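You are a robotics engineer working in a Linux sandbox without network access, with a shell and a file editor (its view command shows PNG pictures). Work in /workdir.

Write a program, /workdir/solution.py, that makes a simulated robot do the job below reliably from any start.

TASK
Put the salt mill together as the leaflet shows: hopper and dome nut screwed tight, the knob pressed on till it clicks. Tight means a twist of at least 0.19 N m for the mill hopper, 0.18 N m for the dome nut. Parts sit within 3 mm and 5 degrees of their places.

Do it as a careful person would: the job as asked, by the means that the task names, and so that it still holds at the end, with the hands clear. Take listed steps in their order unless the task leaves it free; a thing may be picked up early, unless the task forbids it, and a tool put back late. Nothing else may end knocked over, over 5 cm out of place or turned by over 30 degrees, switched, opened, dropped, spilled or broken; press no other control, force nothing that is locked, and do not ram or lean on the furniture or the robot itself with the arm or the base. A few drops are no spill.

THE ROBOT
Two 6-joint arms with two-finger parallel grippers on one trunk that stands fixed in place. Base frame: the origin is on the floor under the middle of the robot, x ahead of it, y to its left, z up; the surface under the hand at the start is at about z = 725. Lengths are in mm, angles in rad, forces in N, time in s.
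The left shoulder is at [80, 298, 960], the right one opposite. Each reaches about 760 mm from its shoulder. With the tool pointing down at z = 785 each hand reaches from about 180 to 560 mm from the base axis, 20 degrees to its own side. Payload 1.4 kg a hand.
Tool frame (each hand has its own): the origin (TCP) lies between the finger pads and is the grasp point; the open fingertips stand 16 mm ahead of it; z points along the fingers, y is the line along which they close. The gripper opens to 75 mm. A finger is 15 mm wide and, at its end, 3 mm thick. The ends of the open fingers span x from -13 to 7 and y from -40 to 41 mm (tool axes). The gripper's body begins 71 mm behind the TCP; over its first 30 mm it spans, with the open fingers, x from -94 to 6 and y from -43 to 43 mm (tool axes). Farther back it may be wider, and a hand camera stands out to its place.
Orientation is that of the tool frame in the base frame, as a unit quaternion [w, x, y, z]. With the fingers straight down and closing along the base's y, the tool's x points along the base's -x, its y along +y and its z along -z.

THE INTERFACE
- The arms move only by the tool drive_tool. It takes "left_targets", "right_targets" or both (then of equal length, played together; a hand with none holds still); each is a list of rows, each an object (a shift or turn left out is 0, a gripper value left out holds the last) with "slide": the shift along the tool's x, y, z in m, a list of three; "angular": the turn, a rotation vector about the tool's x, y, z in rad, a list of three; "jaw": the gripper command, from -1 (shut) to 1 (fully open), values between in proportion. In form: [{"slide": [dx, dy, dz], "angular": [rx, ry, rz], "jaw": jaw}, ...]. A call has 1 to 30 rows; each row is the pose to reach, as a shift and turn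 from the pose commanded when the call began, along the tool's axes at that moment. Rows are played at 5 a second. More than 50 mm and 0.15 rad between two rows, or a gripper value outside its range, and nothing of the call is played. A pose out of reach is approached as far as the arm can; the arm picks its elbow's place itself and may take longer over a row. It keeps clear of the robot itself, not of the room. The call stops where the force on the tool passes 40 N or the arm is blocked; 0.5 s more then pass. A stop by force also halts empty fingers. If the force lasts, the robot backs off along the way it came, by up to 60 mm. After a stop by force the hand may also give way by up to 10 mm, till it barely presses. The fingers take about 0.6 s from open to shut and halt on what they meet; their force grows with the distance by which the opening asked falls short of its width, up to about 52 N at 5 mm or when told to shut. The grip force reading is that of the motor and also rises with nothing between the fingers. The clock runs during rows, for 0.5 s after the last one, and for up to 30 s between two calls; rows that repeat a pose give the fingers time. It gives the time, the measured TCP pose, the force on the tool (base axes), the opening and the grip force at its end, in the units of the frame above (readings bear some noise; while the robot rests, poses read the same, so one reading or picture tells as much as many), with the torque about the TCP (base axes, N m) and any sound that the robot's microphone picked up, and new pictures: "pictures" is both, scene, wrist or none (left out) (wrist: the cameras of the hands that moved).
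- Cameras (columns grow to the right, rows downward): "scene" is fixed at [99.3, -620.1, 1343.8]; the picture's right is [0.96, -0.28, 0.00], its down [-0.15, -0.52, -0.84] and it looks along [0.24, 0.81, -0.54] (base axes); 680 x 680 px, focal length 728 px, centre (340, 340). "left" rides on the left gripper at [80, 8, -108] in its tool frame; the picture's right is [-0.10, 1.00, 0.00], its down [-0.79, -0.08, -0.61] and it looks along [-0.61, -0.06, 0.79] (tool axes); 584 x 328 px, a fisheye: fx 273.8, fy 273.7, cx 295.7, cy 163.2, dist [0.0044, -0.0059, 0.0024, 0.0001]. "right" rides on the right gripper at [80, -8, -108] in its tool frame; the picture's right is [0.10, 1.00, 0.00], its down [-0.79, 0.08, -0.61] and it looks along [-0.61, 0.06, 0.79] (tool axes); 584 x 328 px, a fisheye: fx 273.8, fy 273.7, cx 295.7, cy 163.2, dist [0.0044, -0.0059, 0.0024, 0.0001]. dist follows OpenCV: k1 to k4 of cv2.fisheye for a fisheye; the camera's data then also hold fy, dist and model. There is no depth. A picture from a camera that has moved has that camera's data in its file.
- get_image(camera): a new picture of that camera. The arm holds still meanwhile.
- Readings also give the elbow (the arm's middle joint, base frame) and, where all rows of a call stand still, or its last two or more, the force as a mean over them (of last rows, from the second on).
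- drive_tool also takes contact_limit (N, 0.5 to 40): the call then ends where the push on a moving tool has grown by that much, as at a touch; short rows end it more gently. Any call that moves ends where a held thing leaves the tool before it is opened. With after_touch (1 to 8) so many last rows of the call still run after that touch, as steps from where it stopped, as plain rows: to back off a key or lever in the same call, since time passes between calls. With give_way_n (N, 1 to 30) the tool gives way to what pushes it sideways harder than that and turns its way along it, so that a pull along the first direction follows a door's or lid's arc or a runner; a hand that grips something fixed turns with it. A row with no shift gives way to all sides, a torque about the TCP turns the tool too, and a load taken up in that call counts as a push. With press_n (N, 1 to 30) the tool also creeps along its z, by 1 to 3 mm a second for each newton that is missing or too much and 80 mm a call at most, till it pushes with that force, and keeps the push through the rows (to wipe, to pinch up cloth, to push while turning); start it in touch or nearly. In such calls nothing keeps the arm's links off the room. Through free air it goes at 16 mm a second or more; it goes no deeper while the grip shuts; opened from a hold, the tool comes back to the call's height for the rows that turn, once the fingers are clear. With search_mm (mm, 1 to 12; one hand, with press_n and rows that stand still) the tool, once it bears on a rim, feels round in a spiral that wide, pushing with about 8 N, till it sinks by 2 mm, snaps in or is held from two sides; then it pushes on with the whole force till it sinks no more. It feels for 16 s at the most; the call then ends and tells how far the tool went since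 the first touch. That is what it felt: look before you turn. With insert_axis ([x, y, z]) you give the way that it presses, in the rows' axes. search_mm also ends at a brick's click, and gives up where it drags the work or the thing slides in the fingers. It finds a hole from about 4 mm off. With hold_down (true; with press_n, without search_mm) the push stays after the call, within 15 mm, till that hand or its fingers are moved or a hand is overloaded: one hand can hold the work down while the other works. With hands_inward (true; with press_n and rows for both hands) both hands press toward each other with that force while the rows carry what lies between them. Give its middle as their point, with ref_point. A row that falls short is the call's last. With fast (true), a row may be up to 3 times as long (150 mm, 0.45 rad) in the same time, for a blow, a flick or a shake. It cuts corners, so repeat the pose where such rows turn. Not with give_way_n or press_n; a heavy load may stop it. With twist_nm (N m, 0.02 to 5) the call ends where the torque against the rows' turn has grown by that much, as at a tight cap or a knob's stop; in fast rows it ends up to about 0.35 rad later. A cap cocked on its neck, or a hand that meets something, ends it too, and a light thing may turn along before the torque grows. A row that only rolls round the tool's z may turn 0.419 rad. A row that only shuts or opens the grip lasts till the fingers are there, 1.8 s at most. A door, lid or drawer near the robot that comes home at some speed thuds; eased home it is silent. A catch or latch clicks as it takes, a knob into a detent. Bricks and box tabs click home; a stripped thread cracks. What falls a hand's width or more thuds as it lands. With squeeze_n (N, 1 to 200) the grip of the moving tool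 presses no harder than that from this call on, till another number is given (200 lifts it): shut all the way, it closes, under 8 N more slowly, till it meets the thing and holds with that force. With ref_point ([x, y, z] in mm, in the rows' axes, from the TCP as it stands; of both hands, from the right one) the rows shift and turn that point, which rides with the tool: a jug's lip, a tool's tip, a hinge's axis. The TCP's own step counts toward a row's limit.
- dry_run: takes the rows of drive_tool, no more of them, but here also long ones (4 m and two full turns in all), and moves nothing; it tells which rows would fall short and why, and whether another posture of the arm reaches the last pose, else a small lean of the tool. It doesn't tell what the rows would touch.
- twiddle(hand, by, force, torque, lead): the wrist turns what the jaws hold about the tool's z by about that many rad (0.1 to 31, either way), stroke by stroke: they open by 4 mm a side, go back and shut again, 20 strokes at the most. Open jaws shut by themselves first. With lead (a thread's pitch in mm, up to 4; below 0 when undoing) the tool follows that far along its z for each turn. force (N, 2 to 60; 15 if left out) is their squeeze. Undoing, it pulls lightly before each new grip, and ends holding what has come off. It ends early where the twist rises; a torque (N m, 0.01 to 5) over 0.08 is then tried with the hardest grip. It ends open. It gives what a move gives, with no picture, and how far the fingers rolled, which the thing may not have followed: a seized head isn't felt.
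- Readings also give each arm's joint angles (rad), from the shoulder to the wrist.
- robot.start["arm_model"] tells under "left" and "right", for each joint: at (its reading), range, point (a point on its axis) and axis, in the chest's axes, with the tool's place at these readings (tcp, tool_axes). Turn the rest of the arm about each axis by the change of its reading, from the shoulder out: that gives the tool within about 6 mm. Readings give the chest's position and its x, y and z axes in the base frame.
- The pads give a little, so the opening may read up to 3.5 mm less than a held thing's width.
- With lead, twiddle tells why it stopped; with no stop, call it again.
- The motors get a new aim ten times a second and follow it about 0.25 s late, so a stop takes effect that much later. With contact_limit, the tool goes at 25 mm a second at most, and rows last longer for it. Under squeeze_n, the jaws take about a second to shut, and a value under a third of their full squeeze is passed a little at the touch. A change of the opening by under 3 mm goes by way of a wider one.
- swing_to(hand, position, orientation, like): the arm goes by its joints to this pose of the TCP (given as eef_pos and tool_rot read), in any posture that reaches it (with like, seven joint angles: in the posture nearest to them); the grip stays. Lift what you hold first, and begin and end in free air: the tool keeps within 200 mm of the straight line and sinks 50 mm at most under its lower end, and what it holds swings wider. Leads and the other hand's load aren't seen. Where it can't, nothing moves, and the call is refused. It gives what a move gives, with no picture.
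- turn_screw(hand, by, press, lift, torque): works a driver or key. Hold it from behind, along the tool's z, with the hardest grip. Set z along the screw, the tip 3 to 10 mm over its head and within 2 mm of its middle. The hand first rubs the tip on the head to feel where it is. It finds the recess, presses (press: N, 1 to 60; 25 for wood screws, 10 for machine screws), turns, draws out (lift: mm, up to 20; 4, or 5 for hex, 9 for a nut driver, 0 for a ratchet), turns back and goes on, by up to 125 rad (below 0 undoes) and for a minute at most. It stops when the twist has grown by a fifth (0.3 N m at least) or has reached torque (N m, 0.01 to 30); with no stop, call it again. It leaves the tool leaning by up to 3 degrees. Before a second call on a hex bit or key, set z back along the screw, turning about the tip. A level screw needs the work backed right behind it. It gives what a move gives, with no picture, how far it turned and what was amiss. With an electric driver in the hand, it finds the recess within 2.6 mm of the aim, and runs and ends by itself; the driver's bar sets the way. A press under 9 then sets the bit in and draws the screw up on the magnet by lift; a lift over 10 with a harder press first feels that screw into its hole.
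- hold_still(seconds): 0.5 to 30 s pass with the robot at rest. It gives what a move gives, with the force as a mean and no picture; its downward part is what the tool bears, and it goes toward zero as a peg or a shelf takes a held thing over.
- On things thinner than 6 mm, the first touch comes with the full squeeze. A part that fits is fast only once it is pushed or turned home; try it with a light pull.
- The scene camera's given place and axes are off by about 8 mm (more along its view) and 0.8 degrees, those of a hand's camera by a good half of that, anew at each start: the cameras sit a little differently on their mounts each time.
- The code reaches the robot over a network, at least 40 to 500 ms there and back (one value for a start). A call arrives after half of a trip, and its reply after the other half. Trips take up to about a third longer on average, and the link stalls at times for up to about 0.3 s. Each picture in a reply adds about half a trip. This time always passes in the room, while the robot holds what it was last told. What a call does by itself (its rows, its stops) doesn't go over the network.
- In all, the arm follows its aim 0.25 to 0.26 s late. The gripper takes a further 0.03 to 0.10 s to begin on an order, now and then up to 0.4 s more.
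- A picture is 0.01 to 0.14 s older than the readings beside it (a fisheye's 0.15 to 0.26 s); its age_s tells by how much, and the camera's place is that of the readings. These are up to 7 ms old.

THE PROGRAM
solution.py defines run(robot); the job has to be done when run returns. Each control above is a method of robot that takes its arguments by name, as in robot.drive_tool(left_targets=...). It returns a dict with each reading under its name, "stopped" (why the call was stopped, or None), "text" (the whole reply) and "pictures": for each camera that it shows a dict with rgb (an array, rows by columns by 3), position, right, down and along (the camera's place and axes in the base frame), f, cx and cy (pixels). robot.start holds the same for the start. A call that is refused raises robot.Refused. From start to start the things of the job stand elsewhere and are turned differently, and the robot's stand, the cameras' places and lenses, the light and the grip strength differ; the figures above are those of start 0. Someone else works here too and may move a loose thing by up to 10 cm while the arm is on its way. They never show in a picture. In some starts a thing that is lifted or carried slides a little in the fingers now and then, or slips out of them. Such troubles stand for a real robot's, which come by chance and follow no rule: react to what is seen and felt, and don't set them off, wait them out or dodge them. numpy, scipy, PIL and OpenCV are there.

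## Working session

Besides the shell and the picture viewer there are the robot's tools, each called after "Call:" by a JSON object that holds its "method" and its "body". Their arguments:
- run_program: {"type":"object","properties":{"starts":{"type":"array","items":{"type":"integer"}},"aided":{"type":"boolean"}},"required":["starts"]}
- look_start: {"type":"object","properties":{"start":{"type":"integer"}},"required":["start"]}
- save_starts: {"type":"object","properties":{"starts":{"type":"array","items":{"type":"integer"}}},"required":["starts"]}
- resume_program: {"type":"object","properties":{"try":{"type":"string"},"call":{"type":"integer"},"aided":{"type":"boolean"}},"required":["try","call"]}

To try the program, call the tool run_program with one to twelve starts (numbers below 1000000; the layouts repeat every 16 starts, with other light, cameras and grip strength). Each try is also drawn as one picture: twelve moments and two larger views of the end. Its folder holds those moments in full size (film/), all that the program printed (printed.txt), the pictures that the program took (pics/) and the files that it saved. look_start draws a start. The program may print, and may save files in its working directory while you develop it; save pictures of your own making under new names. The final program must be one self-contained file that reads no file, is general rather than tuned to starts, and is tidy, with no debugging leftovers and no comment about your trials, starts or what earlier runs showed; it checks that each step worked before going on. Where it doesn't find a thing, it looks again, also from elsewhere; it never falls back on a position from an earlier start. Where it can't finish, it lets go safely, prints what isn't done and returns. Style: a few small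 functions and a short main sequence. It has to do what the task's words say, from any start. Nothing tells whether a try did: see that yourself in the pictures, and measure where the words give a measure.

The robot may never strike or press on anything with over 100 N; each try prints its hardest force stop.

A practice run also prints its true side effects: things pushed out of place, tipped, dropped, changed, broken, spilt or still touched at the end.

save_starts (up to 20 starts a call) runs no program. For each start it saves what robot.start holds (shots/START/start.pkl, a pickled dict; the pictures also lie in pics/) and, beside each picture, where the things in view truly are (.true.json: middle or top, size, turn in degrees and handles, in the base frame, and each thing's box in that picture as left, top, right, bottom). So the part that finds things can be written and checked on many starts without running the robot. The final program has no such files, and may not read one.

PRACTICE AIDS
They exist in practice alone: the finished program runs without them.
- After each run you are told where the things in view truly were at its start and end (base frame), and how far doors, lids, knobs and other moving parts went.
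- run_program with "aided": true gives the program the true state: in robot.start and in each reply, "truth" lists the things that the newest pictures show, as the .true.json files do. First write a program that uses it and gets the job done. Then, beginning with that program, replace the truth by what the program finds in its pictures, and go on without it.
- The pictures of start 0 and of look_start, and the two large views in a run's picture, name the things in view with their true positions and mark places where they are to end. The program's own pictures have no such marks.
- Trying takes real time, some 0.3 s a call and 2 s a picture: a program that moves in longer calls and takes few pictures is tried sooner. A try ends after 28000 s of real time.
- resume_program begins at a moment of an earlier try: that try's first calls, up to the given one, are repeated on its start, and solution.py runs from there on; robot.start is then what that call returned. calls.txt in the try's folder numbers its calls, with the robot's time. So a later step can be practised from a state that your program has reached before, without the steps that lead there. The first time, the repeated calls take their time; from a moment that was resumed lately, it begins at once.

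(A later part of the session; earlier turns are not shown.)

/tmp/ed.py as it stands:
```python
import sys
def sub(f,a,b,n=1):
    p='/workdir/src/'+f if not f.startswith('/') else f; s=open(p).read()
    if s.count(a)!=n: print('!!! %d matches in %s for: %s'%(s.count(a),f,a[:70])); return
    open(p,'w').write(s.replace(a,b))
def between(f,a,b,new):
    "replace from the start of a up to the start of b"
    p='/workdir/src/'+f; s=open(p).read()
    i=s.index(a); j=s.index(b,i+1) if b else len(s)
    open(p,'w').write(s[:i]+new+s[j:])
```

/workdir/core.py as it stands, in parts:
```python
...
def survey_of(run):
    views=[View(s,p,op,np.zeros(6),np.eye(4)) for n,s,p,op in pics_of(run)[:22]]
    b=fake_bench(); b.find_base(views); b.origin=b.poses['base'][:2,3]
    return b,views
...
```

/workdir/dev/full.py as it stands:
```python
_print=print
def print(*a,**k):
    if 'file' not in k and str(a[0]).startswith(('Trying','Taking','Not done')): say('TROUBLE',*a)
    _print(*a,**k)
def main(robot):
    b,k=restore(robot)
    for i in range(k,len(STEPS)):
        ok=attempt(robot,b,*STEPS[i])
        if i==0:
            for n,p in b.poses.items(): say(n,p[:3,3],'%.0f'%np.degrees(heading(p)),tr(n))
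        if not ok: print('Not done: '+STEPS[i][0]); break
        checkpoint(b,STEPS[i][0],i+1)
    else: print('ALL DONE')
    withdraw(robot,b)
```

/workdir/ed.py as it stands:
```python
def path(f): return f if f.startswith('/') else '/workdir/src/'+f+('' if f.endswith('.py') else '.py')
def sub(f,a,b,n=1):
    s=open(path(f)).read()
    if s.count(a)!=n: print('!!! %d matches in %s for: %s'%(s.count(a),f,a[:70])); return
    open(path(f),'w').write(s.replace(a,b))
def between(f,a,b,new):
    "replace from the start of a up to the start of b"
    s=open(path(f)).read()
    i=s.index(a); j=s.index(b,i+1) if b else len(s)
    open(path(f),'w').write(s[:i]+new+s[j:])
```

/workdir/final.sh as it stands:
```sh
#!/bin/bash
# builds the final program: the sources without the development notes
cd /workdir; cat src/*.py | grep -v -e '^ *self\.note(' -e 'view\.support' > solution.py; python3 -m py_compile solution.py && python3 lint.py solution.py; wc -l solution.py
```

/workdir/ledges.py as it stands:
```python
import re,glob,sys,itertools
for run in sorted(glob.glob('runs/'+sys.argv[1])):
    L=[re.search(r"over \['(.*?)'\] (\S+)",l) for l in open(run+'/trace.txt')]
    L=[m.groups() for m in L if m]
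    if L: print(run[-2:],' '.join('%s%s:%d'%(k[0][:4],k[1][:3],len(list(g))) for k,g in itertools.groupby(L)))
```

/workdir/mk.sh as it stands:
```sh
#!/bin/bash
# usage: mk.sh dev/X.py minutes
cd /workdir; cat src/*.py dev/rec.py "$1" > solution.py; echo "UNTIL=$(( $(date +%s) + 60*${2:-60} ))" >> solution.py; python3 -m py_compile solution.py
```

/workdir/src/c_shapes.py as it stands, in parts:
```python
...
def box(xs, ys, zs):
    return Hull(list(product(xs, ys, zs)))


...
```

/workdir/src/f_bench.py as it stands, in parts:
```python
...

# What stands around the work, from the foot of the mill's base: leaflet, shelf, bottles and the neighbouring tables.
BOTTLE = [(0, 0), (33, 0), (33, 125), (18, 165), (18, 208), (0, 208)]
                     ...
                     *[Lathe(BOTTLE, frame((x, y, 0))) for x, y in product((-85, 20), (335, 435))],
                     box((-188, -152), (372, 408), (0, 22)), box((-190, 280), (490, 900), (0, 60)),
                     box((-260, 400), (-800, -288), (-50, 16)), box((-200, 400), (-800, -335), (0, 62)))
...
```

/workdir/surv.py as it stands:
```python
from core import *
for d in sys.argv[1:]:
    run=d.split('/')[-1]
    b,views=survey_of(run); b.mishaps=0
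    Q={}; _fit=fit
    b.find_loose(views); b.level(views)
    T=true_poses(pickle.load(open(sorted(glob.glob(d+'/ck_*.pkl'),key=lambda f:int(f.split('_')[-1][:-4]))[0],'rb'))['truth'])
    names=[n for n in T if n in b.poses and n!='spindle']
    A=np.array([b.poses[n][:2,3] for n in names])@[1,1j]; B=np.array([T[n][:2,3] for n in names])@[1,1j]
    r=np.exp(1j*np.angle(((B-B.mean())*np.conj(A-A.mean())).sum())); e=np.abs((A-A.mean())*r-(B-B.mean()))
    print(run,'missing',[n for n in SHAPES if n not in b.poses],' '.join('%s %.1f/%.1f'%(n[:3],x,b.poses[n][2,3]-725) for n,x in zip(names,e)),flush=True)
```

```bash
cd /workdir; sed -i "s/^    b=fake_bench(); b.find_base(views); b.origin=b.poses\['base'\]\[:2,3\]$/&; b.room.append((SURROUNDINGS,frame((*b.origin,TABLE))))/" core.py; sed -i "s/print(run,'missing'/print(run,'yaw %.1f'%np.degrees(np.angle(r)),'missing'/" surv.py; cat > e1.py <<'E'
from ed import *
sub('f_bench','box((-188, -152), (372, 408), (0, 22))','box((-198, -142), (368, 412), (0, 22))')
sub('f_bench',"leaflet, shelf, bottles and the neighbouring tables.","leaflet, shelf, bottles, end cap and the neighbouring tables.")
E
./py e1.py; (./py surv.py runs/028_* runs/026_start7[0-5] > s0.txt 2>&1 &); ./py surv.py runs/027_* runs/026_start7[6-9] runs/026_start6? > s1.txt 2>&1; sleep 15; cut -c1-170 s0.txt s1.txt | grep missing | sed 's/\/[-0-9.]*//g'
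```

```text
028_start100 yaw 0.7 missing [] bas 0.4 dra 1.4 bur 1.0 spi 0.2 hop 0.8 lid 0.6 col 0.3 cra 2.6 dom 0.6 kno 0.8
028_start101 yaw 0.8 missing [] bas 0.2 dra 0.4 bur 1.1 spi 0.6 hop 1.6 lid 1.0 col 1.8 cra 0.8 dom 0.8 kno 0.6
028_start102 yaw 1.3 missing [] bas 0.3 dra 0.4 bur 0.6 spi 0.3 hop 0.3 lid 0.4 col 0.5 cra 1.3 dom 0.2 kno 0.7
028_start103 yaw 0.5 missing [] bas 0.5 dra 0.7 bur 0.4 spi 0.2 hop 1.2 lid 0.4 col 0.5 cra 0.8 dom 0.1 kno 0.7
028_start92 yaw 0.9 missing [] bas 0.3 dra 0.8 bur 1.3 spi 0.8 hop 1.1 lid 0.5 col 0.4 cra 2.3 dom 0.6 kno 1.0
028_start93 yaw -1.2 missing [] bas 0.3 dra 0.8 bur 0.3 spi 0.9 hop 0.8 lid 0.3 col 0.4 cra 1.4 dom 1.4 kno 0.7
028_start94 yaw -1.5 missing [] bas 0.6 dra 0.1 bur 0.5 spi 0.6 hop 0.1 lid 0.4 col 0.3 cra 1.3 dom 0.7 kno 0.6
028_start95 yaw 1.3 missing [] bas 0.2 dra 0.4 bur 1.1 spi 1.2 hop 1.1 lid 0.8 col 0.6 cra 2.0 dom 0.7 kno 0.8
028_start96 yaw -0.1 missing [] bas 0.1 dra 0.7 bur 0.4 spi 0.5 hop 0.6 lid 0.3 col 0.8 cra 1.8 dom 0.3 kno 0.3
028_start97 yaw 0.6 missing [] bas 0.4 dra 0.2 bur 0.1 spi 0.3 hop 0.6 lid 1.0 col 0.4 cra 1.1 dom 0.6 kno 0.2
028_start98 yaw -1.4 missing [] bas 0.2 dra 0.2 bur 0.6 spi 1.1 hop 1.1 lid 1.1 col 0.5 cra 1.5 dom 1.5 kno 1.8
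028_start99 yaw 1.1 missing [] bas 0.6 dra 0.8 bur 0.3 spi 0.6 hop 0.6 lid 0.3 col 0.5 cra 1.3 dom 0.4 kno 0.8
027_start80 yaw -0.0 missing [] bas 0.2 dra 0.8 bur 0.5 spi 0.2 hop 0.6 lid 0.3 col 0.8 cra 1.7 dom 0.2 kno 0.2
027_start81 yaw 0.8 missing [] bas 0.3 dra 0.8 bur 0.6 spi 0.7 hop 1.0 lid 0.9 col 0.8 cra 1.0 dom 0.6 kno 0.2
027_start82 yaw -1.3 missing [] bas 0.4 dra 0.1 bur 0.6 spi 0.8 hop 0.7 lid 0.5 col 0.3 cra 1.5 dom 0.3 kno 1.2
027_start83 yaw 1.2 missing [] bas 1.0 dra 0.6 bur 0.6 spi 0.8 hop 0.4 lid 0.4 col 0.6 cra 2.0 dom 0.4 kno 1.0
027_start84 yaw 0.8 missing [] bas 0.4 dra 1.4 bur 1.1 spi 0.5 hop 1.2 lid 0.4 col 0.5 cra 2.5 dom 0.6 kno 0.9
027_start85 yaw 0.7 missing [] bas 0.1 dra 0.6 bur 1.5 spi 0.8 hop 1.4 lid 1.1 col 2.2 cra 0.9 dom 0.7 kno 0.6
027_start86 yaw 1.3 missing [] bas 0.3 dra 0.2 bur 0.6 spi 0.4 hop 0.3 lid 0.5 col 0.4 cra 1.0 dom 0.4 kno 0.8
027_start87 yaw 0.5 missing [] bas 0.5 dra 0.7 bur 0.5 spi 0.1 hop 1.3 lid 0.4 col 0.5 cra 0.7 dom 0.5 kno 1.4
027_start88 yaw 0.5 missing [] bas 1.0 dra 0.5 bur 0.4 spi 0.2 hop 0.9 lid 0.1 col 0.6 cra 1.6 dom 0.5 kno 0.2
027_start89 yaw 1.4 missing [] bas 0.3 dra 0.7 bur 0.4 spi 0.5 hop 0.6 lid 0.5 col 1.0 cra 1.6 dom 0.7 kno 1.3
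027_start90 yaw 1.4 missing [] bas 0.3 dra 0.8 bur 0.2 spi 0.9 hop 1.3 lid 0.2 col 1.0 cra 1.9 dom 0.5 kno 1.3
027_start91 yaw 0.3 missing [] bas 0.6 dra 0.6 bur 0.2 spi 0.3 hop 0.5 lid 0.4 col 1.4 cra 1.4 dom 0.4 kno 0.4
```

```bash
cd /workdir; ./mk.sh dev/full.py 110; grep CHECKPOINT runs/028_start94/trace.txt
```

```text
[51 117s] CHECKPOINT find the parts call 51 real 163 cpu 18
[89 190s] CHECKPOINT put the drawer in call 89 real 242 cpu 22
[98 211s] CHECKPOINT push the drawer home call 98 real 272 cpu 27
[137 279s] CHECKPOINT draw the base within reach call 137 real 351 cpu 30
[164 319s] CHECKPOINT put the burr ring in call 164 real 407 cpu 35
[201 379s] CHECKPOINT put the spindle in call 201 real 485 cpu 41
```

Call:
{"method": "resume_program", "body": {"try": "028_start94", "call": 201, "aided": true}}

```text
start 94: the program ran to its end; ended at 1332 s after 451 calls; force stops 0; side effects: none; picture: runs/029_start94/film.png
truly, at the start (base frame, mm): mill drawer middle [420.0, 157.0, 746.0], turned -168.0 degrees; burr ring middle [581.0, 158.0, 735.0], turned -103.0 degrees; mill spindle middle [560.0, 256.0, 791.0], turned -105.0 degrees; hopper lid middle [461.0, -65.0, 737.0], turned 34.0 degrees; thrust collar middle [578.0, -80.0, 729.0], turned 135.0 degrees; mill crank middle [441.0, -164.0, 735.0], turned 1.0 degrees; mill hopper middle [432.0, 307.0, 752.0], turned 177.0 degrees; dome nut middle [385.0, -63.0, 735.0], turned 47.0 degrees; crank knob middle [432.0, 50.0, 742.0], turned 76.0 degrees; ale bottle middle [465.0, 390.0, 828.0], turned -104.0 degrees; handle end cap middle [380.0, 445.0, 734.0], turned -90.0 degrees; ale bottle middle [465.0, 490.0, 828.0], turned -82.0 degrees; ale bottle middle [570.0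, 390.0, 828.0], turned -95.0 degrees; spindle rest middle [560.0, 256.0, 733.0], turned -105.0 degrees; salt mill base middle [550.0, 55.0, 766.0], turned -90.0 degrees; ale bottle middle [570.0, 490.0, 828.0], turned -70.0 degrees
truly, at the end (base frame, mm): mill drawer middle [440.0, 34.0, 758.0], turned -90.0 degrees; hopper lid middle [459.0, 34.0, 858.0], turned 76.0 degrees; thrust collar middle [458.0, 34.0, 880.0], turned 32.0 degrees; mill crank middle [458.0, 0.0, 894.0], turned -89.0 degrees; mill hopper middle [459.0, 34.0, 825.0], turned 81.0 degrees; dome nut middle [458.0, 34.0, 906.0], turned 145.0 degrees; crank knob middle [459.0, -36.0, 907.0], turned 34.0 degrees; ale bottle middle [465.0, 390.0, 828.0], turned -104.0 degrees; ale bottle middle [465.0, 490.0, 828.0], turned -82.0 degrees; handle end cap middle [380.0, 445.0, 734.0], turned -90.0 degrees; ale bottle middle [570.0, 390.0, 828.0], turned -95.0 degrees; ale bottle middle [570.0, 490.0, 828.0], turned -70.0 degrees; spindle rest middle [554.0, 257.0, 733.0], turned -105.0 degrees; salt mill base middle [459.0, 34.0, 766.0], turned -90.0 degrees; linen tray middle [648.0, -437.0, 762.0], turned -90.0 degrees
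Trying to put the hopper on: the hopper is not where it was seen
ALL DONE
[652 1332s] END real 1876 cpu 57
```

```bash
cd /workdir; grep -e CHECKPOINT -e TROUBLE runs/029_start94/trace.txt; for r in runs/028_*; do tail -1 $r/trace.txt; done; python3 ledges.py '029_*' | tail -20; ./final.sh
```

```text
[205 392s] TROUBLE Trying to put the hopper on: the hopper is not where it was seen
[265 513s] CHECKPOINT put the hopper on call 265 real 201 cpu 13
[306 634s] CHECKPOINT screw the hopper tight call 306 real 366 cpu 15
[364 716s] CHECKPOINT put the lid on call 364 real 523 cpu 23
[407 784s] CHECKPOINT put the collar on call 407 real 654 cpu 29
[454 854s] CHECKPOINT put the crank on call 454 real 790 cpu 37
[503 925s] CHECKPOINT put the dome nut on call 503 real 906 cpu 43
[604 1233s] CHECKPOINT screw the dome nut tight call 604 real 1737 cpu 47
[637 1290s] CHECKPOINT press the knob on call 637 real 1826 cpu 51
[639 1292s] CHECKPOINT point the crank as the leaflet shows call 639 real 1829 cpu 51
[650 1324s] CHECKPOINT see that the drawer has stayed home call 650 real 1868 cpu 57
[717 1359s] END real 1963 cpu 88
[624 1455s] END real 2090 cpu 84
[693 1297s] END real 2001 cpu 86
[642 1353s] END real 1950 cpu 88
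[592 1199s] END real 1881 cpu 78
[652 1230s] END real 1895 cpu 87
[318 668s] END real 771 cpu 78
[640 1376s] END real 1940 cpu 84
[650 1406s] END real 2096 cpu 84
[691 1424s] END real 1955 cpu 96
[662 1218s] END real 1855 cpu 88
[620 1124s] END real 1768 cpu 87
94 hopp82.:1 lid183:1 lid171:1 lid150:1 lid127:1 coll183:1 coll171:1 cran183:2 cran171:1 dome182:3 knob177:1
undefined []
unused []
unused attrs set()
edges unused locals {'eye'}
screw long 30
long lines []
False False
1891 solution.py
```

Call:
{"method": "run_program", "body": {"starts": [104,105,106,107,108,109,110,111,112,113,114,115]}}

```text
start 104: the program ran to its end; ended at 1077 s after 549 calls; force stops 0; side effects: none; picture: runs/030_start104/film.png
truly, at the start (base frame, mm): mill drawer middle [341.0, 108.0, 746.0], turned -87.0 degrees; burr ring middle [510.0, 104.0, 735.0], turned -103.0 degrees; mill spindle middle [473.0, 211.0, 791.0], turned -92.0 degrees; hopper lid middle [294.0, -6.0, 737.0], turned -170.0 degrees; thrust collar middle [412.0, -202.0, 729.0], turned -2.0 degrees; mill crank middle [366.0, -131.0, 735.0], turned 26.0 degrees; mill hopper middle [333.0, 275.0, 752.0], turned -178.0 degrees; dome nut middle [541.0, -111.0, 735.0], turned 78.0 degrees; crank knob middle [362.0, 30.0, 742.0], turned 111.0 degrees; ale bottle middle [415.0, 340.0, 828.0], turned -104.0 degrees; salt mill base middle [500.0, 5.0, 766.0], turned -90.0 degrees; spindle rest middle [473.0, 211.0, 733.0], turned -92.0 degrees; ale bottle middle [520.0, 340.0, 828.0], turned -95.0 degrees; handle end cap middle [330.0, 395.0, 734.0], turned -90.0 degrees; ale bottle middle [415.0, 440.0, 828.0], turned -82.0 degrees; ale bottle middle [520.0, 440.0, 828.0], turned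 -70.0 degrees
truly, at the end (base frame, mm): mill drawer middle [438.0, 17.0, 758.0], turned -87.0 degrees; hopper lid middle [457.0, 18.0, 858.0], turned -153.0 degrees; thrust collar middle [457.0, 19.0, 879.0], turned -162.0 degrees; mill crank middle [457.0, -15.0, 894.0], turned -90.0 degrees; mill hopper middle [456.0, 18.0, 825.0], turned 117.0 degrees; dome nut middle [457.0, 19.0, 906.0], turned -157.0 degrees; crank knob middle [457.0, -51.0, 907.0], turned 108.0 degrees; ale bottle middle [415.0, 340.0, 828.0], turned -104.0 degrees; ale bottle middle [415.0, 440.0, 828.0], turned -82.0 degrees; handle end cap middle [330.0, 395.0, 734.0], turned -90.0 degrees; ale bottle middle [520.0, 340.0, 828.0], turned -95.0 degrees; ale bottle middle [520.0, 440.0, 828.0], turned -70.0 degrees; spindle rest middle [470.0, 212.0, 733.0], turned -92.0 degrees; linen tray middle [598.0, -487.0, 762.0], turned -90.0 degrees; caddy base middle [465.0, 615.0, 736.0], turned -90.0 degrees; salt mill base middle [456.0, 18.0, 766.0], turned -87.0 degrees
The mill is put together.

start 105: the program ran to its end; ended at 1490 s after 754 calls; force stops 0; side effects: none; picture: runs/030_start105/film.png
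truly, at the start (base frame, mm): mill drawer middle [369.0, 106.0, 746.0], turned 82.0 degrees; burr ring middle [537.0, 215.0, 735.0], turned -85.0 degrees; mill spindle middle [515.0, 310.0, 791.0], turned -68.0 degrees; hopper lid middle [435.0, -4.0, 737.0], turned -106.0 degrees; thrust collar middle [539.0, -77.0, 729.0], turned 77.0 degrees; mill crank middle [441.0, -94.0, 735.0], turned 150.0 degrees; mill hopper middle [423.0, 242.0, 752.0], turned 90.0 degrees; dome nut middle [368.0, 25.0, 735.0], turned -76.0 degrees; crank knob middle [317.0, 15.0, 742.0], turned -73.0 degrees; ale bottle middle [415.0, 440.0, 828.0], turned -104.0 degrees; salt mill base middle [500.0, 105.0, 766.0], turned -90.0 degrees; spindle rest middle [515.0, 310.0, 733.0], turned -68.0 degrees; ale bottle middle [520.0, 440.0, 828.0], turned -95.0 degrees; linen tray middle [598.0, -387.0, 762.0], turned -90.0 degrees; handle end cap middle [330.0, 495.0, 734.0], turned -90.0 degrees; ale bottle middle [415.0, 540.0, 828.0], turned -82.0 degrees
truly, at the end (base frame, mm): mill drawer middle [434.0, 28.0, 758.0], turned -88.0 degrees; mill spindle middle [452.0, 30.0, 848.0], turned 17.0 degrees; hopper lid middle [453.0, 29.0, 858.0], turned -64.0 degrees; thrust collar middle [452.0, 30.0, 879.0], turned -173.0 degrees; mill crank middle [453.0, -4.0, 894.0], turned -89.0 degrees; mill hopper middle [453.0, 29.0, 825.0], turned 76.0 degrees; dome nut middle [452.0, 30.0, 906.0], turned -5.0 degrees; crank knob middle [454.0, -40.0, 907.0], turned -97.0 degrees; ale bottle middle [415.0, 440.0, 828.0], turned -104.0 degrees; ale bottle middle [415.0, 540.0, 828.0], turned -82.0 degrees; handle end cap middle [330.0, 495.0, 734.0], turned -90.0 degrees; ale bottle middle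 [520.0, 440.0, 828.0], turned -95.0 degrees; spindle rest middle [510.0, 310.0, 733.0], turned -68.0 degrees; ale bottle middle [520.0, 540.0, 828.0], turned -70.0 degrees; linen tray middle [598.0, -387.0, 762.0], turned -90.0 degrees; salt mill base middle [453.0, 29.0, 766.0], turned -88.0 degrees
Trying to put the drawer in: the drawer is not where it was seen
The mill is put together.

start 106: the program ran to its end; ended at 1163 s after 633 calls; force stops 0; side effects: none; picture: runs/030_start106/film.png
truly, at the start (base frame, mm): mill drawer middle [351.0, 113.0, 746.0], turned 73.0 degrees; burr ring middle [480.0, 230.0, 735.0], turned -69.0 degrees; mill spindle middle [525.0, 314.0, 791.0], turned -82.0 degrees; hopper lid middle [403.0, -1.0, 737.0], turned -88.0 degrees; thrust collar middle [508.0, -21.0, 729.0], turned -21.0 degrees; mill crank middle [427.0, -74.0, 735.0], turned 2.0 degrees; mill hopper middle [372.0, 343.0, 752.0], turned 115.0 degrees; dome nut middle [340.0, 16.0, 735.0], turned 13.0 degrees; crank knob middle [311.0, -113.0, 742.0], turned 147.0 degrees; ale bottle middle [415.0, 440.0, 828.0], turned -104.0 degrees; salt mill base middle [500.0, 105.0, 766.0], turned -90.0 degrees; ale bottle middle [520.0, 440.0, 828.0], turned -95.0 degrees; spindle rest middle [525.0, 314.0, 733.0], turned -82.0 degrees; linen tray middle [598.0, -387.0, 762.0], turned -90.0 degrees; handle end cap middle [330.0, 495.0, 734.0], turned -90.0 degrees; ale bottle middle [415.0, 540.0, 828.0], turned -82.0 degrees
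truly, at the end (base frame, mm): mill drawer middle [432.0, 21.0, 758.0], turned -90.0 degrees; hopper lid middle [451.0, 22.0, 858.0], turned -73.0 degrees; thrust collar middle [451.0, 23.0, 879.0], turned -159.0 degrees; mill crank middle [451.0, -12.0, 894.0], turned -90.0 degrees; mill hopper middle [450.0, 22.0, 825.0], turned 31.0 degrees; dome nut middle [451.0, 22.0, 906.0], turned 144.0 degrees; crank knob middle [451.0, -48.0, 907.0], turned 120.0 degrees; ale bottle middle [415.0, 440.0, 828.0], turned -104.0 degrees; ale bottle middle [415.0, 540.0, 828.0], turned -82.0 degrees; handle end cap middle [330.0, 495.0, 734.0], turned -90.0 degrees; ale bottle middle [520.0, 440.0, 828.0], turned -95.0 degrees; ale bottle middle [520.0, 540.0, 828.0], turned -70.0 degrees; spindle rest middle [522.0, 313.0, 733.0], turned -83.0 degrees; linen tray middle [598.0, -387.0, 762.0], turned -90.0 degrees
The mill is put together.

start 107: the program ran to its end; ended at 1452 s after 669 calls; force stops 0; side effects: none; picture: runs/030_start107/film.png
truly, at the start (base frame, mm): mill drawer middle [352.0, 90.0, 746.0], turned -93.0 degrees; burr ring middle [482.0, 71.0, 735.0], turned -81.0 degrees; mill spindle middle [463.0, 146.0, 791.0], turned -75.0 degrees; hopper lid middle [445.0, -221.0, 737.0], turned 61.0 degrees; thrust collar middle [454.0, -302.0, 729.0], turned -123.0 degrees; mill crank middle [336.0, -195.0, 735.0], turned 86.0 degrees; mill hopper middle [247.0, -127.0, 752.0], turned 99.0 degrees; dome nut middle [280.0, -244.0, 735.0], turned -101.0 degrees; crank knob middle [310.0, -33.0, 742.0], turned 45.0 degrees; ale bottle middle [365.0, 390.0, 828.0], turned -82.0 degrees; ale bottle middle [365.0, 290.0, 828.0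], turned -104.0 degrees; handle end cap middle [280.0, 345.0, 734.0], turned -90.0 degrees; ale bottle middle [470.0, 390.0, 828.0], turned -70.0 degrees; salt mill base middle [450.0, -45.0, 766.0], turned -90.0 degrees; ale bottle middle [470.0, 290.0, 828.0], turned -95.0 degrees; caddy base middle [415.0, 565.0, 736.0], turned -90.0 degrees
truly, at the end (base frame, mm): mill drawer middle [387.0, 21.0, 758.0], turned -90.0 degrees; hopper lid middle [406.0, 21.0, 858.0], turned 95.0 degrees; thrust collar middle [406.0, 21.0, 880.0], turned 162.0 degrees; mill crank middle [405.0, -13.0, 894.0], turned -91.0 degrees; mill hopper middle [406.0, 21.0, 825.0], turned 148.0 degrees; dome nut middle [406.0, 21.0, 906.0], turned 38.0 degrees; crank knob middle [405.0, -49.0, 907.0], turned 40.0 degrees; ale bottle middle [365.0, 390.0, 828.0], turned -82.0 degrees; ale bottle middle [365.0, 290.0, 828.0], turned -104.0 degrees; ale bottle middle [470.0, 390.0, 828.0], turned -70.0 degrees; ale bottle middle [470.0, 290.0, 828.0], turned -95.0 degrees; handle end cap middle [280.0, 345.0, 734.0], turned -90.0 degrees; caddy base middle [415.0, 565.0, 736.0], turned -90.0 degrees; spindle rest middle [463.0, 147.0, 733.0], turned -75.0 degrees; linen tray middle [548.0, -537.0, 762.0], turned -90.0 degrees; serving bowl middle [685.0, -215.0, 1105.0], turned 90.0 degrees
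Trying to put the hopper on: the hopper is not where it was seen
The mill is put together.

start 108: the program ran to its end; ended at 1414 s after 641 calls; force stops 0; side effects: none; picture: runs/030_start108/film.png
truly, at the start (base frame, mm): mill drawer middle [425.0, 193.0, 746.0], turned -53.0 degrees; burr ring middle [613.0, 127.0, 735.0], turned -86.0 degrees; mill spindle middle [540.0, 202.0, 791.0], turned -99.0 degrees; hopper lid middle [397.0, -228.0, 737.0], turned 147.0 degrees; thrust collar middle [400.0, -145.0, 729.0], turned 134.0 degrees; mill crank middle [479.0, -212.0, 735.0], turned -79.0 degrees; mill hopper middle [372.0, -60.0, 752.0], turned -168.0 degrees; dome nut middle [609.0, -132.0, 735.0], turned -124.0 degrees; crank knob middle [389.0, 59.0, 742.0], turned -30.0 degrees; ale bottle middle [465.0, 340.0, 828.0], turned -104.0 degrees; salt mill base middle [550.0, 5.0, 766.0], turned -90.0 degrees; spindle rest middle [540.0, 202.0, 733.0], turned -99.0 degrees; handle end cap middle [380.0, 395.0, 734.0], turned -90.0 degrees; ale bottle middle [570.0, 340.0, 828.0], turned -95.0 degrees; ale bottle middle [465.0, 440.0, 828.0], turned -82.0 degrees; ale bottle middle [570.0, 440.0, 828.0], turned -70.0 degrees
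truly, at the end (base frame, mm): mill drawer middle [445.0, 22.0, 758.0], turned -86.0 degrees; hopper lid middle [463.0, 23.0, 858.0], turned 164.0 degrees; thrust collar middle [465.0, 23.0, 879.0], turned 24.0 degrees; mill crank middle [467.0, -11.0, 894.0], turned -86.0 degrees; mill hopper middle [463.0, 24.0, 825.0], turned 157.0 degrees; dome nut middle [464.0, 23.0, 906.0], turned 73.0 degrees; crank knob middle [470.0, -47.0, 907.0], turned -6.0 degrees; ale bottle middle [465.0, 340.0, 828.0], turned -104.0 degrees; ale bottle middle [465.0, 440.0, 828.0], turned -82.0 degrees; handle end cap middle [380.0, 395.0, 734.0], turned -90.0 degrees; ale bottle middle [570.0, 340.0, 828.0], turned -95.0 degrees; ale bottle middle [570.0, 440.0, 828.0], turned -70.0 degrees; spindle rest middle [534.0, 203.0, 733.0], turned -99.0 degrees; caddy base middle [515.0, 615.0, 736.0], turned -90.0 degrees; linen tray middle [648.0, -487.0, 762.0], turned -90.0 degrees; salt mill base middle [463.0, 24.0, 766.0], turned -86.0 degrees
Trying to put the drawer in: the hopper is not where it was seen
The mill is put together.

start 109: the program ran to its end; ended at 1233 s after 616 calls; force stops 0; side effects: none; picture: runs/030_start109/film.png
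truly, at the start (base frame, mm): mill drawer middle [293.0, 133.0, 746.0], turned 92.0 degrees; burr ring middle [483.0, 190.0, 735.0], turned -102.0 degrees; mill spindle middle [398.0, 204.0, 791.0], turned -84.0 degrees; hopper lid middle [321.0, 46.0, 737.0], turned 102.0 degrees; thrust collar middle [255.0, -44.0, 729.0], turned -157.0 degrees; mill crank middle [461.0, -47.0, 735.0], turned -18.0 degrees; mill hopper middle [347.0, 299.0, 752.0], turned -125.0 degrees; dome nut middle [286.0, -149.0, 735.0], turned -94.0 degrees; crank knob middle [347.0, -70.0, 742.0], turned 143.0 degrees; ale bottle middle [365.0, 390.0, 828.0], turned -104.0 degrees; salt mill base middle [450.0, 55.0, 766.0], turned -90.0 degrees; spindle rest middle [398.0, 204.0, 733.0], turned -84.0 degrees; ale bottle middle [470.0, 390.0, 828.0], turned -95.0 degrees; ale bottle middle [365.0, 490.0, 828.0], turned -82.0 degrees; handle end cap middle [280.0, 445.0, 734.0], turned -90.0 degrees; ale bottle middle [470.0, 490.0, 828.0], turned -70.0 degrees
truly, at the end (base frame, mm): mill drawer middle [387.0, 31.0, 758.0], turned -93.0 degrees; mill spindle middle [405.0, 31.0, 848.0], turned 134.0 degrees; hopper lid middle [406.0, 30.0, 858.0], turned 90.0 degrees; thrust collar middle [405.0, 31.0, 879.0], turned 101.0 degrees; mill crank middle [404.0, -3.0, 894.0], turned -93.0 degrees; mill hopper middle [405.0, 30.0, 825.0], turned 135.0 degrees; dome nut middle [405.0, 31.0, 906.0], turned 126.0 degrees; crank knob middle [402.0, -39.0, 907.0], turned 135.0 degrees; ale bottle middle [365.0, 390.0, 828.0], turned -104.0 degrees; ale bottle middle [365.0, 490.0, 828.0], turned -82.0 degrees; ale bottle middle [470.0, 390.0, 828.0], turned -95.0 degrees; ale bottle middle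 [470.0, 490.0, 828.0], turned -70.0 degrees; handle end cap middle [280.0, 445.0, 734.0], turned -90.0 degrees; spindle rest middle [395.0, 205.0, 733.0], turned -84.0 degrees; linen tray middle [548.0, -437.0, 762.0], turned -90.0 degrees; steel mixing bowl middle [700.0, 480.0, 1112.0], turned 90.0 degrees
The mill is put together.

start 110: the program ran to its end; ended at 1157 s after 577 calls; force stops 0; side effects: none; picture: runs/030_start110/film.png
truly, at the start (base frame, mm): mill drawer middle [420.0, 157.0, 746.0], turned -168.0 degrees; burr ring middle [581.0, 158.0, 735.0], turned -103.0 degrees; mill spindle middle [560.0, 256.0, 791.0], turned -105.0 degrees; hopper lid middle [461.0, -65.0, 737.0], turned 34.0 degrees; thrust collar middle [578.0, -80.0, 729.0], turned 135.0 degrees; mill crank middle [441.0, -164.0, 735.0], turned 1.0 degrees; mill hopper middle [432.0, 307.0, 752.0], turned 177.0 degrees; dome nut middle [385.0, -63.0, 735.0], turned 47.0 degrees; crank knob middle [432.0, 50.0, 742.0], turned 76.0 degrees; ale bottle middle [465.0, 390.0, 828.0], turned -104.0 degrees; handle end cap middle [380.0, 445.0, 734.0], turned -90.0 degrees; ale bottle middle [465.0, 490.0, 828.0], turned -82.0 degrees; ale bottle middle [570.0, 390.0, 828.0], turned -95.0 degrees; spindle rest middle [560.0, 256.0, 733.0], turned -105.0 degrees; ale bottle middle [570.0, 490.0, 828.0], turned -70.0 degrees; linen tray middle [648.0, -437.0, 762.0], turned -90.0 degrees
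truly, at the end (base frame, mm): mill drawer middle [441.0, 35.0, 758.0], turned -89.0 degrees; hopper lid middle [460.0, 34.0, 858.0], turned 50.0 degrees; thrust collar middle [461.0, 35.0, 880.0], turned 24.0 degrees; mill crank middle [461.0, 1.0, 894.0], turned -88.0 degrees; mill hopper middle [460.0, 35.0, 825.0], turned 94.0 degrees; dome nut middle [460.0, 35.0, 906.0], turned 146.0 degrees; crank knob middle [463.0, -35.0, 907.0], turned 40.0 degrees; ale bottle middle [465.0, 390.0, 828.0], turned -104.0 degrees; ale bottle middle [465.0, 490.0, 828.0], turned -82.0 degrees; handle end cap middle [380.0, 445.0, 734.0], turned -90.0 degrees; ale bottle middle [570.0, 390.0, 828.0], turned -95.0 degrees; ale bottle middle [570.0, 490.0, 828.0], turned -70.0 degrees; spindle rest middle [553.0, 257.0, 733.0], turned -105.0 degrees; salt mill base middle [460.0, 35.0, 766.0], turned -89.0 degrees
The mill is put together.

start 111: the program ran to its end; ended at 1221 s after 638 calls; force stops 0; side effects: none; picture: runs/030_start111/film.png
truly, at the start (base frame, mm): mill drawer middle [298.0, 129.0, 746.0], turned -89.0 degrees; burr ring middle [492.0, 116.0, 735.0], turned -122.0 degrees; mill spindle middle [400.0, 236.0, 791.0], turned -129.0 degrees; hopper lid middle [406.0, -145.0, 737.0], turned -28.0 degrees; thrust collar middle [289.0, -228.0, 729.0], turned 53.0 degrees; mill crank middle [318.0, -7.0, 735.0], turned 146.0 degrees; mill hopper middle [298.0, 216.0, 752.0], turned 103.0 degrees; dome nut middle [294.0, -164.0, 735.0], turned -45.0 degrees; crank knob middle [295.0, -99.0, 742.0], turned -41.0 degrees; ale bottle middle [365.0, 340.0, 828.0], turned -104.0 degrees; spindle rest middle [400.0, 236.0,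 733.0], turned -129.0 degrees; ale bottle middle [470.0, 340.0, 828.0], turned -95.0 degrees; salt mill base middle [450.0, 5.0, 766.0], turned -90.0 degrees; ale bottle middle [365.0, 440.0, 828.0], turned -82.0 degrees; handle end cap middle [280.0, 395.0, 734.0], turned -90.0 degrees; ale bottle middle [470.0, 440.0, 828.0], turned -70.0 degrees
truly, at the end (base frame, mm): mill drawer middle [382.0, 7.0, 758.0], turned -90.0 degrees; hopper lid middle [400.0, 7.0, 858.0], turned -11.0 degrees; thrust collar middle [401.0, 8.0, 880.0], turned -105.0 degrees; mill crank middle [401.0, -27.0, 894.0], turned -89.0 degrees; mill hopper middle [400.0, 8.0, 825.0], turned 65.0 degrees; dome nut middle [401.0, 7.0, 906.0], turned 55.0 degrees; crank knob middle [402.0, -63.0, 907.0], turned -84.0 degrees; ale bottle middle [365.0, 340.0, 828.0], turned -104.0 degrees; ale bottle middle [365.0, 440.0, 828.0], turned -82.0 degrees; ale bottle middle [470.0, 340.0, 828.0], turned -95.0 degrees; handle end cap middle [280.0, 395.0, 734.0], turned -90.0 degrees; ale bottle middle [470.0, 440.0, 828.0], turned -70.0 degrees; spindle rest middle [397.0, 237.0, 733.0], turned -129.0 degrees; linen tray middle [548.0, -487.0, 762.0], turned -90.0 degrees; caddy base middle [415.0, 615.0, 736.0], turned -90.0 degrees; steel mixing bowl middle [700.0, 430.0, 1112.0], turned 90.0 degrees
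Trying to put the hopper on: the hopper is not where it was seen
The mill is put together.

start 112: the program ran to its end; ended at 900 s after 381 calls; force stops 0; side effects: none; picture: runs/030_start112/film.png
truly, at the start (base frame, mm): mill drawer middle [287.0, 266.0, 746.0], turned -164.0 degrees; burr ring middle [379.0, 165.0, 735.0], turned -90.0 degrees; mill spindle middle [386.0, 281.0, 791.0], turned -80.0 degrees; hopper lid middle [465.0, -87.0, 737.0], turned -145.0 degrees; thrust collar middle [266.0, -101.0, 729.0], turned 71.0 degrees; mill crank middle [382.0, -79.0, 735.0], turned -107.0 degrees; mill hopper middle [303.0, 149.0, 752.0], turned 112.0 degrees; dome nut middle [294.0, 32.0, 735.0], turned -20.0 degrees; crank knob middle [506.0, -179.0, 742.0], turned -73.0 degrees; ale bottle middle [365.0, 390.0, 828.0], turned -104.0 degrees; spindle rest middle [386.0, 281.0, 733.0], turned -80.0 degrees; ale bottle middle [470.0, 390.0, 828.0], turned -95.0 degrees; linen tray middle [548.0, -437.0, 762.0], turned -90.0 degrees; ale bottle middle [365.0, 490.0, 828.0], turned -82.0 degrees; salt mill base middle [450.0, 55.0, 766.0], turned -90.0 degrees; handle end cap middle [280.0, 445.0, 734.0], turned -90.0 degrees
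truly, at the end (base frame, mm): mill drawer middle [388.0, 25.0, 758.0], turned -91.0 degrees; burr ring middle [406.0, 26.0, 807.0], turned -113.0 degrees; mill spindle middle [406.0, 25.0, 847.0], turned -125.0 degrees; hopper lid middle [465.0, -87.0, 737.0], turned -145.0 degrees; thrust collar middle [266.0, -101.0, 729.0], turned 71.0 degrees; mill crank middle [363.0, -146.0, 735.0], turned -148.0 degrees; mill hopper middle [576.0, 398.0, 754.0], turned 59.0 degrees; dome nut middle [329.0, -102.0, 735.0], turned -32.0 degrees; crank knob middle [506.0, -179.0, 742.0], turned -73.0 degrees; ale bottle middle [365.0, 390.0, 828.0], turned -104.0 degrees; ale bottle middle [365.0, 490.0, 828.0], turned -82.0 degrees; ale bottle middle [470.0, 390.0, 828.0], turned -95.0 degrees; ale bottle middle [470.0, 490.0, 828.0], turned -70.0 degrees; handle end cap middle [280.0, 445.0, 734.0], turned -90.0 degrees; spindle rest middle [382.0, 278.0, 733.0], turned -79.0 degrees; linen tray middle [548.0, -437.0, 762.0], turned -90.0 degrees
Trying to put the drawer in: stopped in row 8 (left hand): the held thing left the tool; the commanded pose is now the measured one
Trying to put the hopper on: stopped in row 9 (right hand): the held thing left the tool; the commanded pose is now the measured one
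Trying to put the hopper on: the hopper was not found
Trying to put the hopper on: the hopper was not found
Trying to put the hopper on: the hopper was not found
Trying to put the hopper on: the hopper was not found
Not done: put the hopper on; screw the hopper tight; put the lid on; put the collar on; put the crank on; put the dome nut on; screw the dome nut tight; press the knob on; point the crank as the leaflet shows; see that the drawer has stayed home

start 113: the program ran to its end; ended at 1345 s after 655 calls; force stops 0; side effects: none; picture: runs/030_start113/film.png
truly, at the start (base frame, mm): mill drawer middle [468.0, 88.0, 746.0], turned 14.0 degrees; burr ring middle [552.0, 51.0, 735.0], turned -93.0 degrees; mill spindle middle [568.0, 190.0, 791.0], turned -101.0 degrees; hopper lid middle [365.0, 41.0, 737.0], turned 8.0 degrees; thrust collar middle [461.0, -284.0, 729.0], turned 138.0 degrees; mill crank middle [453.0, -217.0, 735.0], turned -172.0 degrees; mill hopper middle [373.0, 249.0, 752.0], turned -93.0 degrees; dome nut middle [354.0, -151.0, 735.0], turned 80.0 degrees; crank knob middle [424.0, -43.0, 742.0], turned 160.0 degrees; ale bottle middle [465.0, 290.0, 828.0], turned -104.0 degrees; handle end cap middle [380.0, 345.0, 734.0], turned -90.0 degrees; ale bottle middle [465.0, 390.0, 828.0], turned -82.0 degrees; ale bottle middle [570.0, 290.0, 828.0], turned -95.0 degrees; spindle rest middle [568.0, 190.0, 733.0], turned -101.0 degrees; salt mill base middle [550.0, -45.0, 766.0], turned -90.0 degrees; ale bottle middle [570.0, 390.0, 828.0], turned -70.0 degrees
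truly, at the end (base frame, mm): mill drawer middle [428.0, 22.0, 758.0], turned -94.0 degrees; mill spindle middle [447.0, 20.0, 848.0], turned 135.0 degrees; hopper lid middle [446.0, 19.0, 858.0], turned 19.0 degrees; thrust collar middle [447.0, 20.0, 879.0], turned 61.0 degrees; mill crank middle [445.0, -14.0, 894.0], turned -93.0 degrees; mill hopper middle [446.0, 20.0, 825.0], turned -136.0 degrees; dome nut middle [447.0, 20.0, 906.0], turned -100.0 degrees; crank knob middle [443.0, -50.0, 907.0], turned 162.0 degrees; ale bottle middle [465.0, 390.0, 828.0], turned -82.0 degrees; ale bottle middle [465.0, 290.0, 828.0], turned -104.0 degrees; handle end cap middle [380.0, 345.0, 734.0], turned -90.0 degrees; ale bottle middle [570.0, 390.0, 828.0], turned -70.0 degrees; ale bottle middle [570.0, 290.0, 828.0], turned -95.0 degrees; caddy base middle [515.0, 565.0, 736.0], turned -90.0 degrees; spindle rest middle [561.0, 192.0, 733.0], turned -100.0 degrees; salt mill base middle [446.0, 20.0, 766.0], turned -94.0 degrees
Trying to put the drawer in: the drawer is not where it was seen
The mill is put together.

start 114: the program ran to its end; ended at 1188 s after 645 calls; force stops 0; side effects: none; picture: runs/030_start114/film.png
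truly, at the start (base frame, mm): mill drawer middle [452.0, 102.0, 746.0], turned -83.0 degrees; burr ring middle [579.0, 133.0, 735.0], turned -91.0 degrees; mill spindle middle [609.0, 238.0, 791.0], turned -102.0 degrees; hopper lid middle [620.0, -117.0, 737.0], turned -18.0 degrees; thrust collar middle [441.0, -67.0, 729.0], turned 90.0 degrees; mill crank middle [522.0, -156.0, 735.0], turned 13.0 degrees; mill hopper middle [399.0, 5.0, 752.0], turned 120.0 degrees; dome nut middle [508.0, 209.0, 735.0], turned 42.0 degrees; crank knob middle [417.0, -143.0, 742.0], turned -131.0 degrees; ale bottle middle [515.0, 340.0, 828.0], turned -104.0 degrees; salt mill base middle [600.0, 5.0, 766.0], turned -90.0 degrees; handle end cap middle [430.0, 395.0, 734.0], turned -90.0 degrees; ale bottle middle [515.0, 440.0, 828.0], turned -82.0 degrees; spindle rest middle [609.0, 238.0, 733.0], turned -102.0 degrees; ale bottle middle [620.0, 340.0, 828.0], turned -95.0 degrees
truly, at the end (base frame, mm): mill drawer middle [442.0, 11.0, 758.0], turned -88.0 degrees; mill spindle middle [461.0, 11.0, 848.0], turned 78.0 degrees; hopper lid middle [461.0, 11.0, 858.0], turned 11.0 degrees; thrust collar middle [460.0, 11.0, 879.0], turned -82.0 degrees; mill crank middle [462.0, -23.0, 894.0], turned -88.0 degrees; mill hopper middle [460.0, 11.0, 825.0], turned 129.0 degrees; dome nut middle [461.0, 11.0, 906.0], turned 130.0 degrees; crank knob middle [463.0, -59.0, 907.0], turned -95.0 degrees; ale bottle middle [515.0, 340.0, 828.0], turned -104.0 degrees; ale bottle middle [515.0, 440.0, 828.0], turned -82.0 degrees; handle end cap middle [430.0, 395.0, 734.0], turned -90.0 degrees; ale bottle middle [620.0, 340.0, 828.0], turned -95.0 degrees; ale bottle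 middle [620.0, 440.0, 828.0], turned -70.0 degrees; spindle rest middle [602.0, 239.0, 733.0], turned -103.0 degrees; salt mill base middle [460.0, 11.0, 766.0], turned -88.0 degrees
The mill is put together.

start 115: the program ran to its end; ended at 3685 s after 2558 calls; force stops 0; side effects: none; picture: runs/030_start115/film.png
truly, at the start (base frame, mm): mill drawer middle [378.0, 130.0, 746.0], turned -90.0 degrees; burr ring middle [521.0, 164.0, 735.0], turned -93.0 degrees; mill spindle middle [442.0, 223.0, 791.0], turned -79.0 degrees; hopper lid middle [363.0, -94.0, 737.0], turned -114.0 degrees; thrust collar middle [537.0, -201.0, 729.0], turned -24.0 degrees; mill crank middle [426.0, -209.0, 735.0], turned 19.0 degrees; mill hopper middle [354.0, 214.0, 752.0], turned 5.0 degrees; dome nut middle [304.0, 60.0, 735.0], turned -65.0 degrees; crank knob middle [326.0, -189.0, 742.0], turned -23.0 degrees; ale bottle middle [415.0, 340.0, 828.0], turned -104.0 degrees; spindle rest middle [442.0, 223.0, 733.0], turned -79.0 degrees; ale bottle middle [520.0, 340.0, 828.0], turned -95.0 degrees; ale bottle middle [415.0, 440.0, 828.0], turned -82.0 degrees; handle end cap middle [330.0, 395.0, 734.0], turned -90.0 degrees; salt mill base middle [500.0, 5.0, 766.0], turned -90.0 degrees; ale bottle middle [520.0, 440.0, 828.0], turned -70.0 degrees
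truly, at the end (base frame, mm): mill drawer middle [439.0, 27.0, 758.0], turned -87.0 degrees; burr ring middle [458.0, 30.0, 807.0], turned -107.0 degrees; mill spindle middle [458.0, 30.0, 847.0], turned -165.0 degrees; hopper lid middle [334.0, 237.0, 737.0], turned -27.0 degrees; thrust collar middle [537.0, -201.0, 729.0], turned -24.0 degrees; mill crank middle [426.0, -209.0, 735.0], turned 19.0 degrees; mill hopper middle [458.0, 29.0, 825.0], turned 13.0 degrees; dome nut middle [304.0, 60.0, 735.0], turned -65.0 degrees; crank knob middle [326.0, -189.0, 742.0], turned -23.0 degrees; ale bottle middle [415.0, 340.0, 828.0], turned -104.0 degrees; ale bottle middle [415.0, 440.0, 828.0], turned -82.0 degrees; handle end cap middle [330.0, 395.0, 734.0], turned -90.0 degrees; ale bottle middle [520.0, 340.0, 828.0], turned -95.0 degrees; ale bottle middle [520.0, 440.0, 828.0], turned -70.0 degrees; spindle rest middle [440.0, 223.0, 733.0], turned -80.0 degrees; linen tray middle [598.0, -487.0, 762.0], turned -90.0 degrees
Trying to put the spindle in: the spindle does not go down
Trying to put the spindle in: the spindle does not go down
Trying to put the spindle in: the spindle does not go down
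Trying to put the hopper on: the hopper catches on its way down
Trying to put the hopper on: the hopper catches on its way down
Trying to put the lid on: the lid catches on its way down
Trying to put the lid on: the lid catches on its way down
Trying to put the lid on: the lid catches on its way down
Trying to put the lid on: the lid catches on its way down
Trying to put the lid on: the lid catches on its way down
Not done: put the lid on; put the collar on; put the crank on; put the dome nut on; screw the dome nut tight; press the knob on; point the crank as the leaflet shows; see that the drawer has stayed home
```

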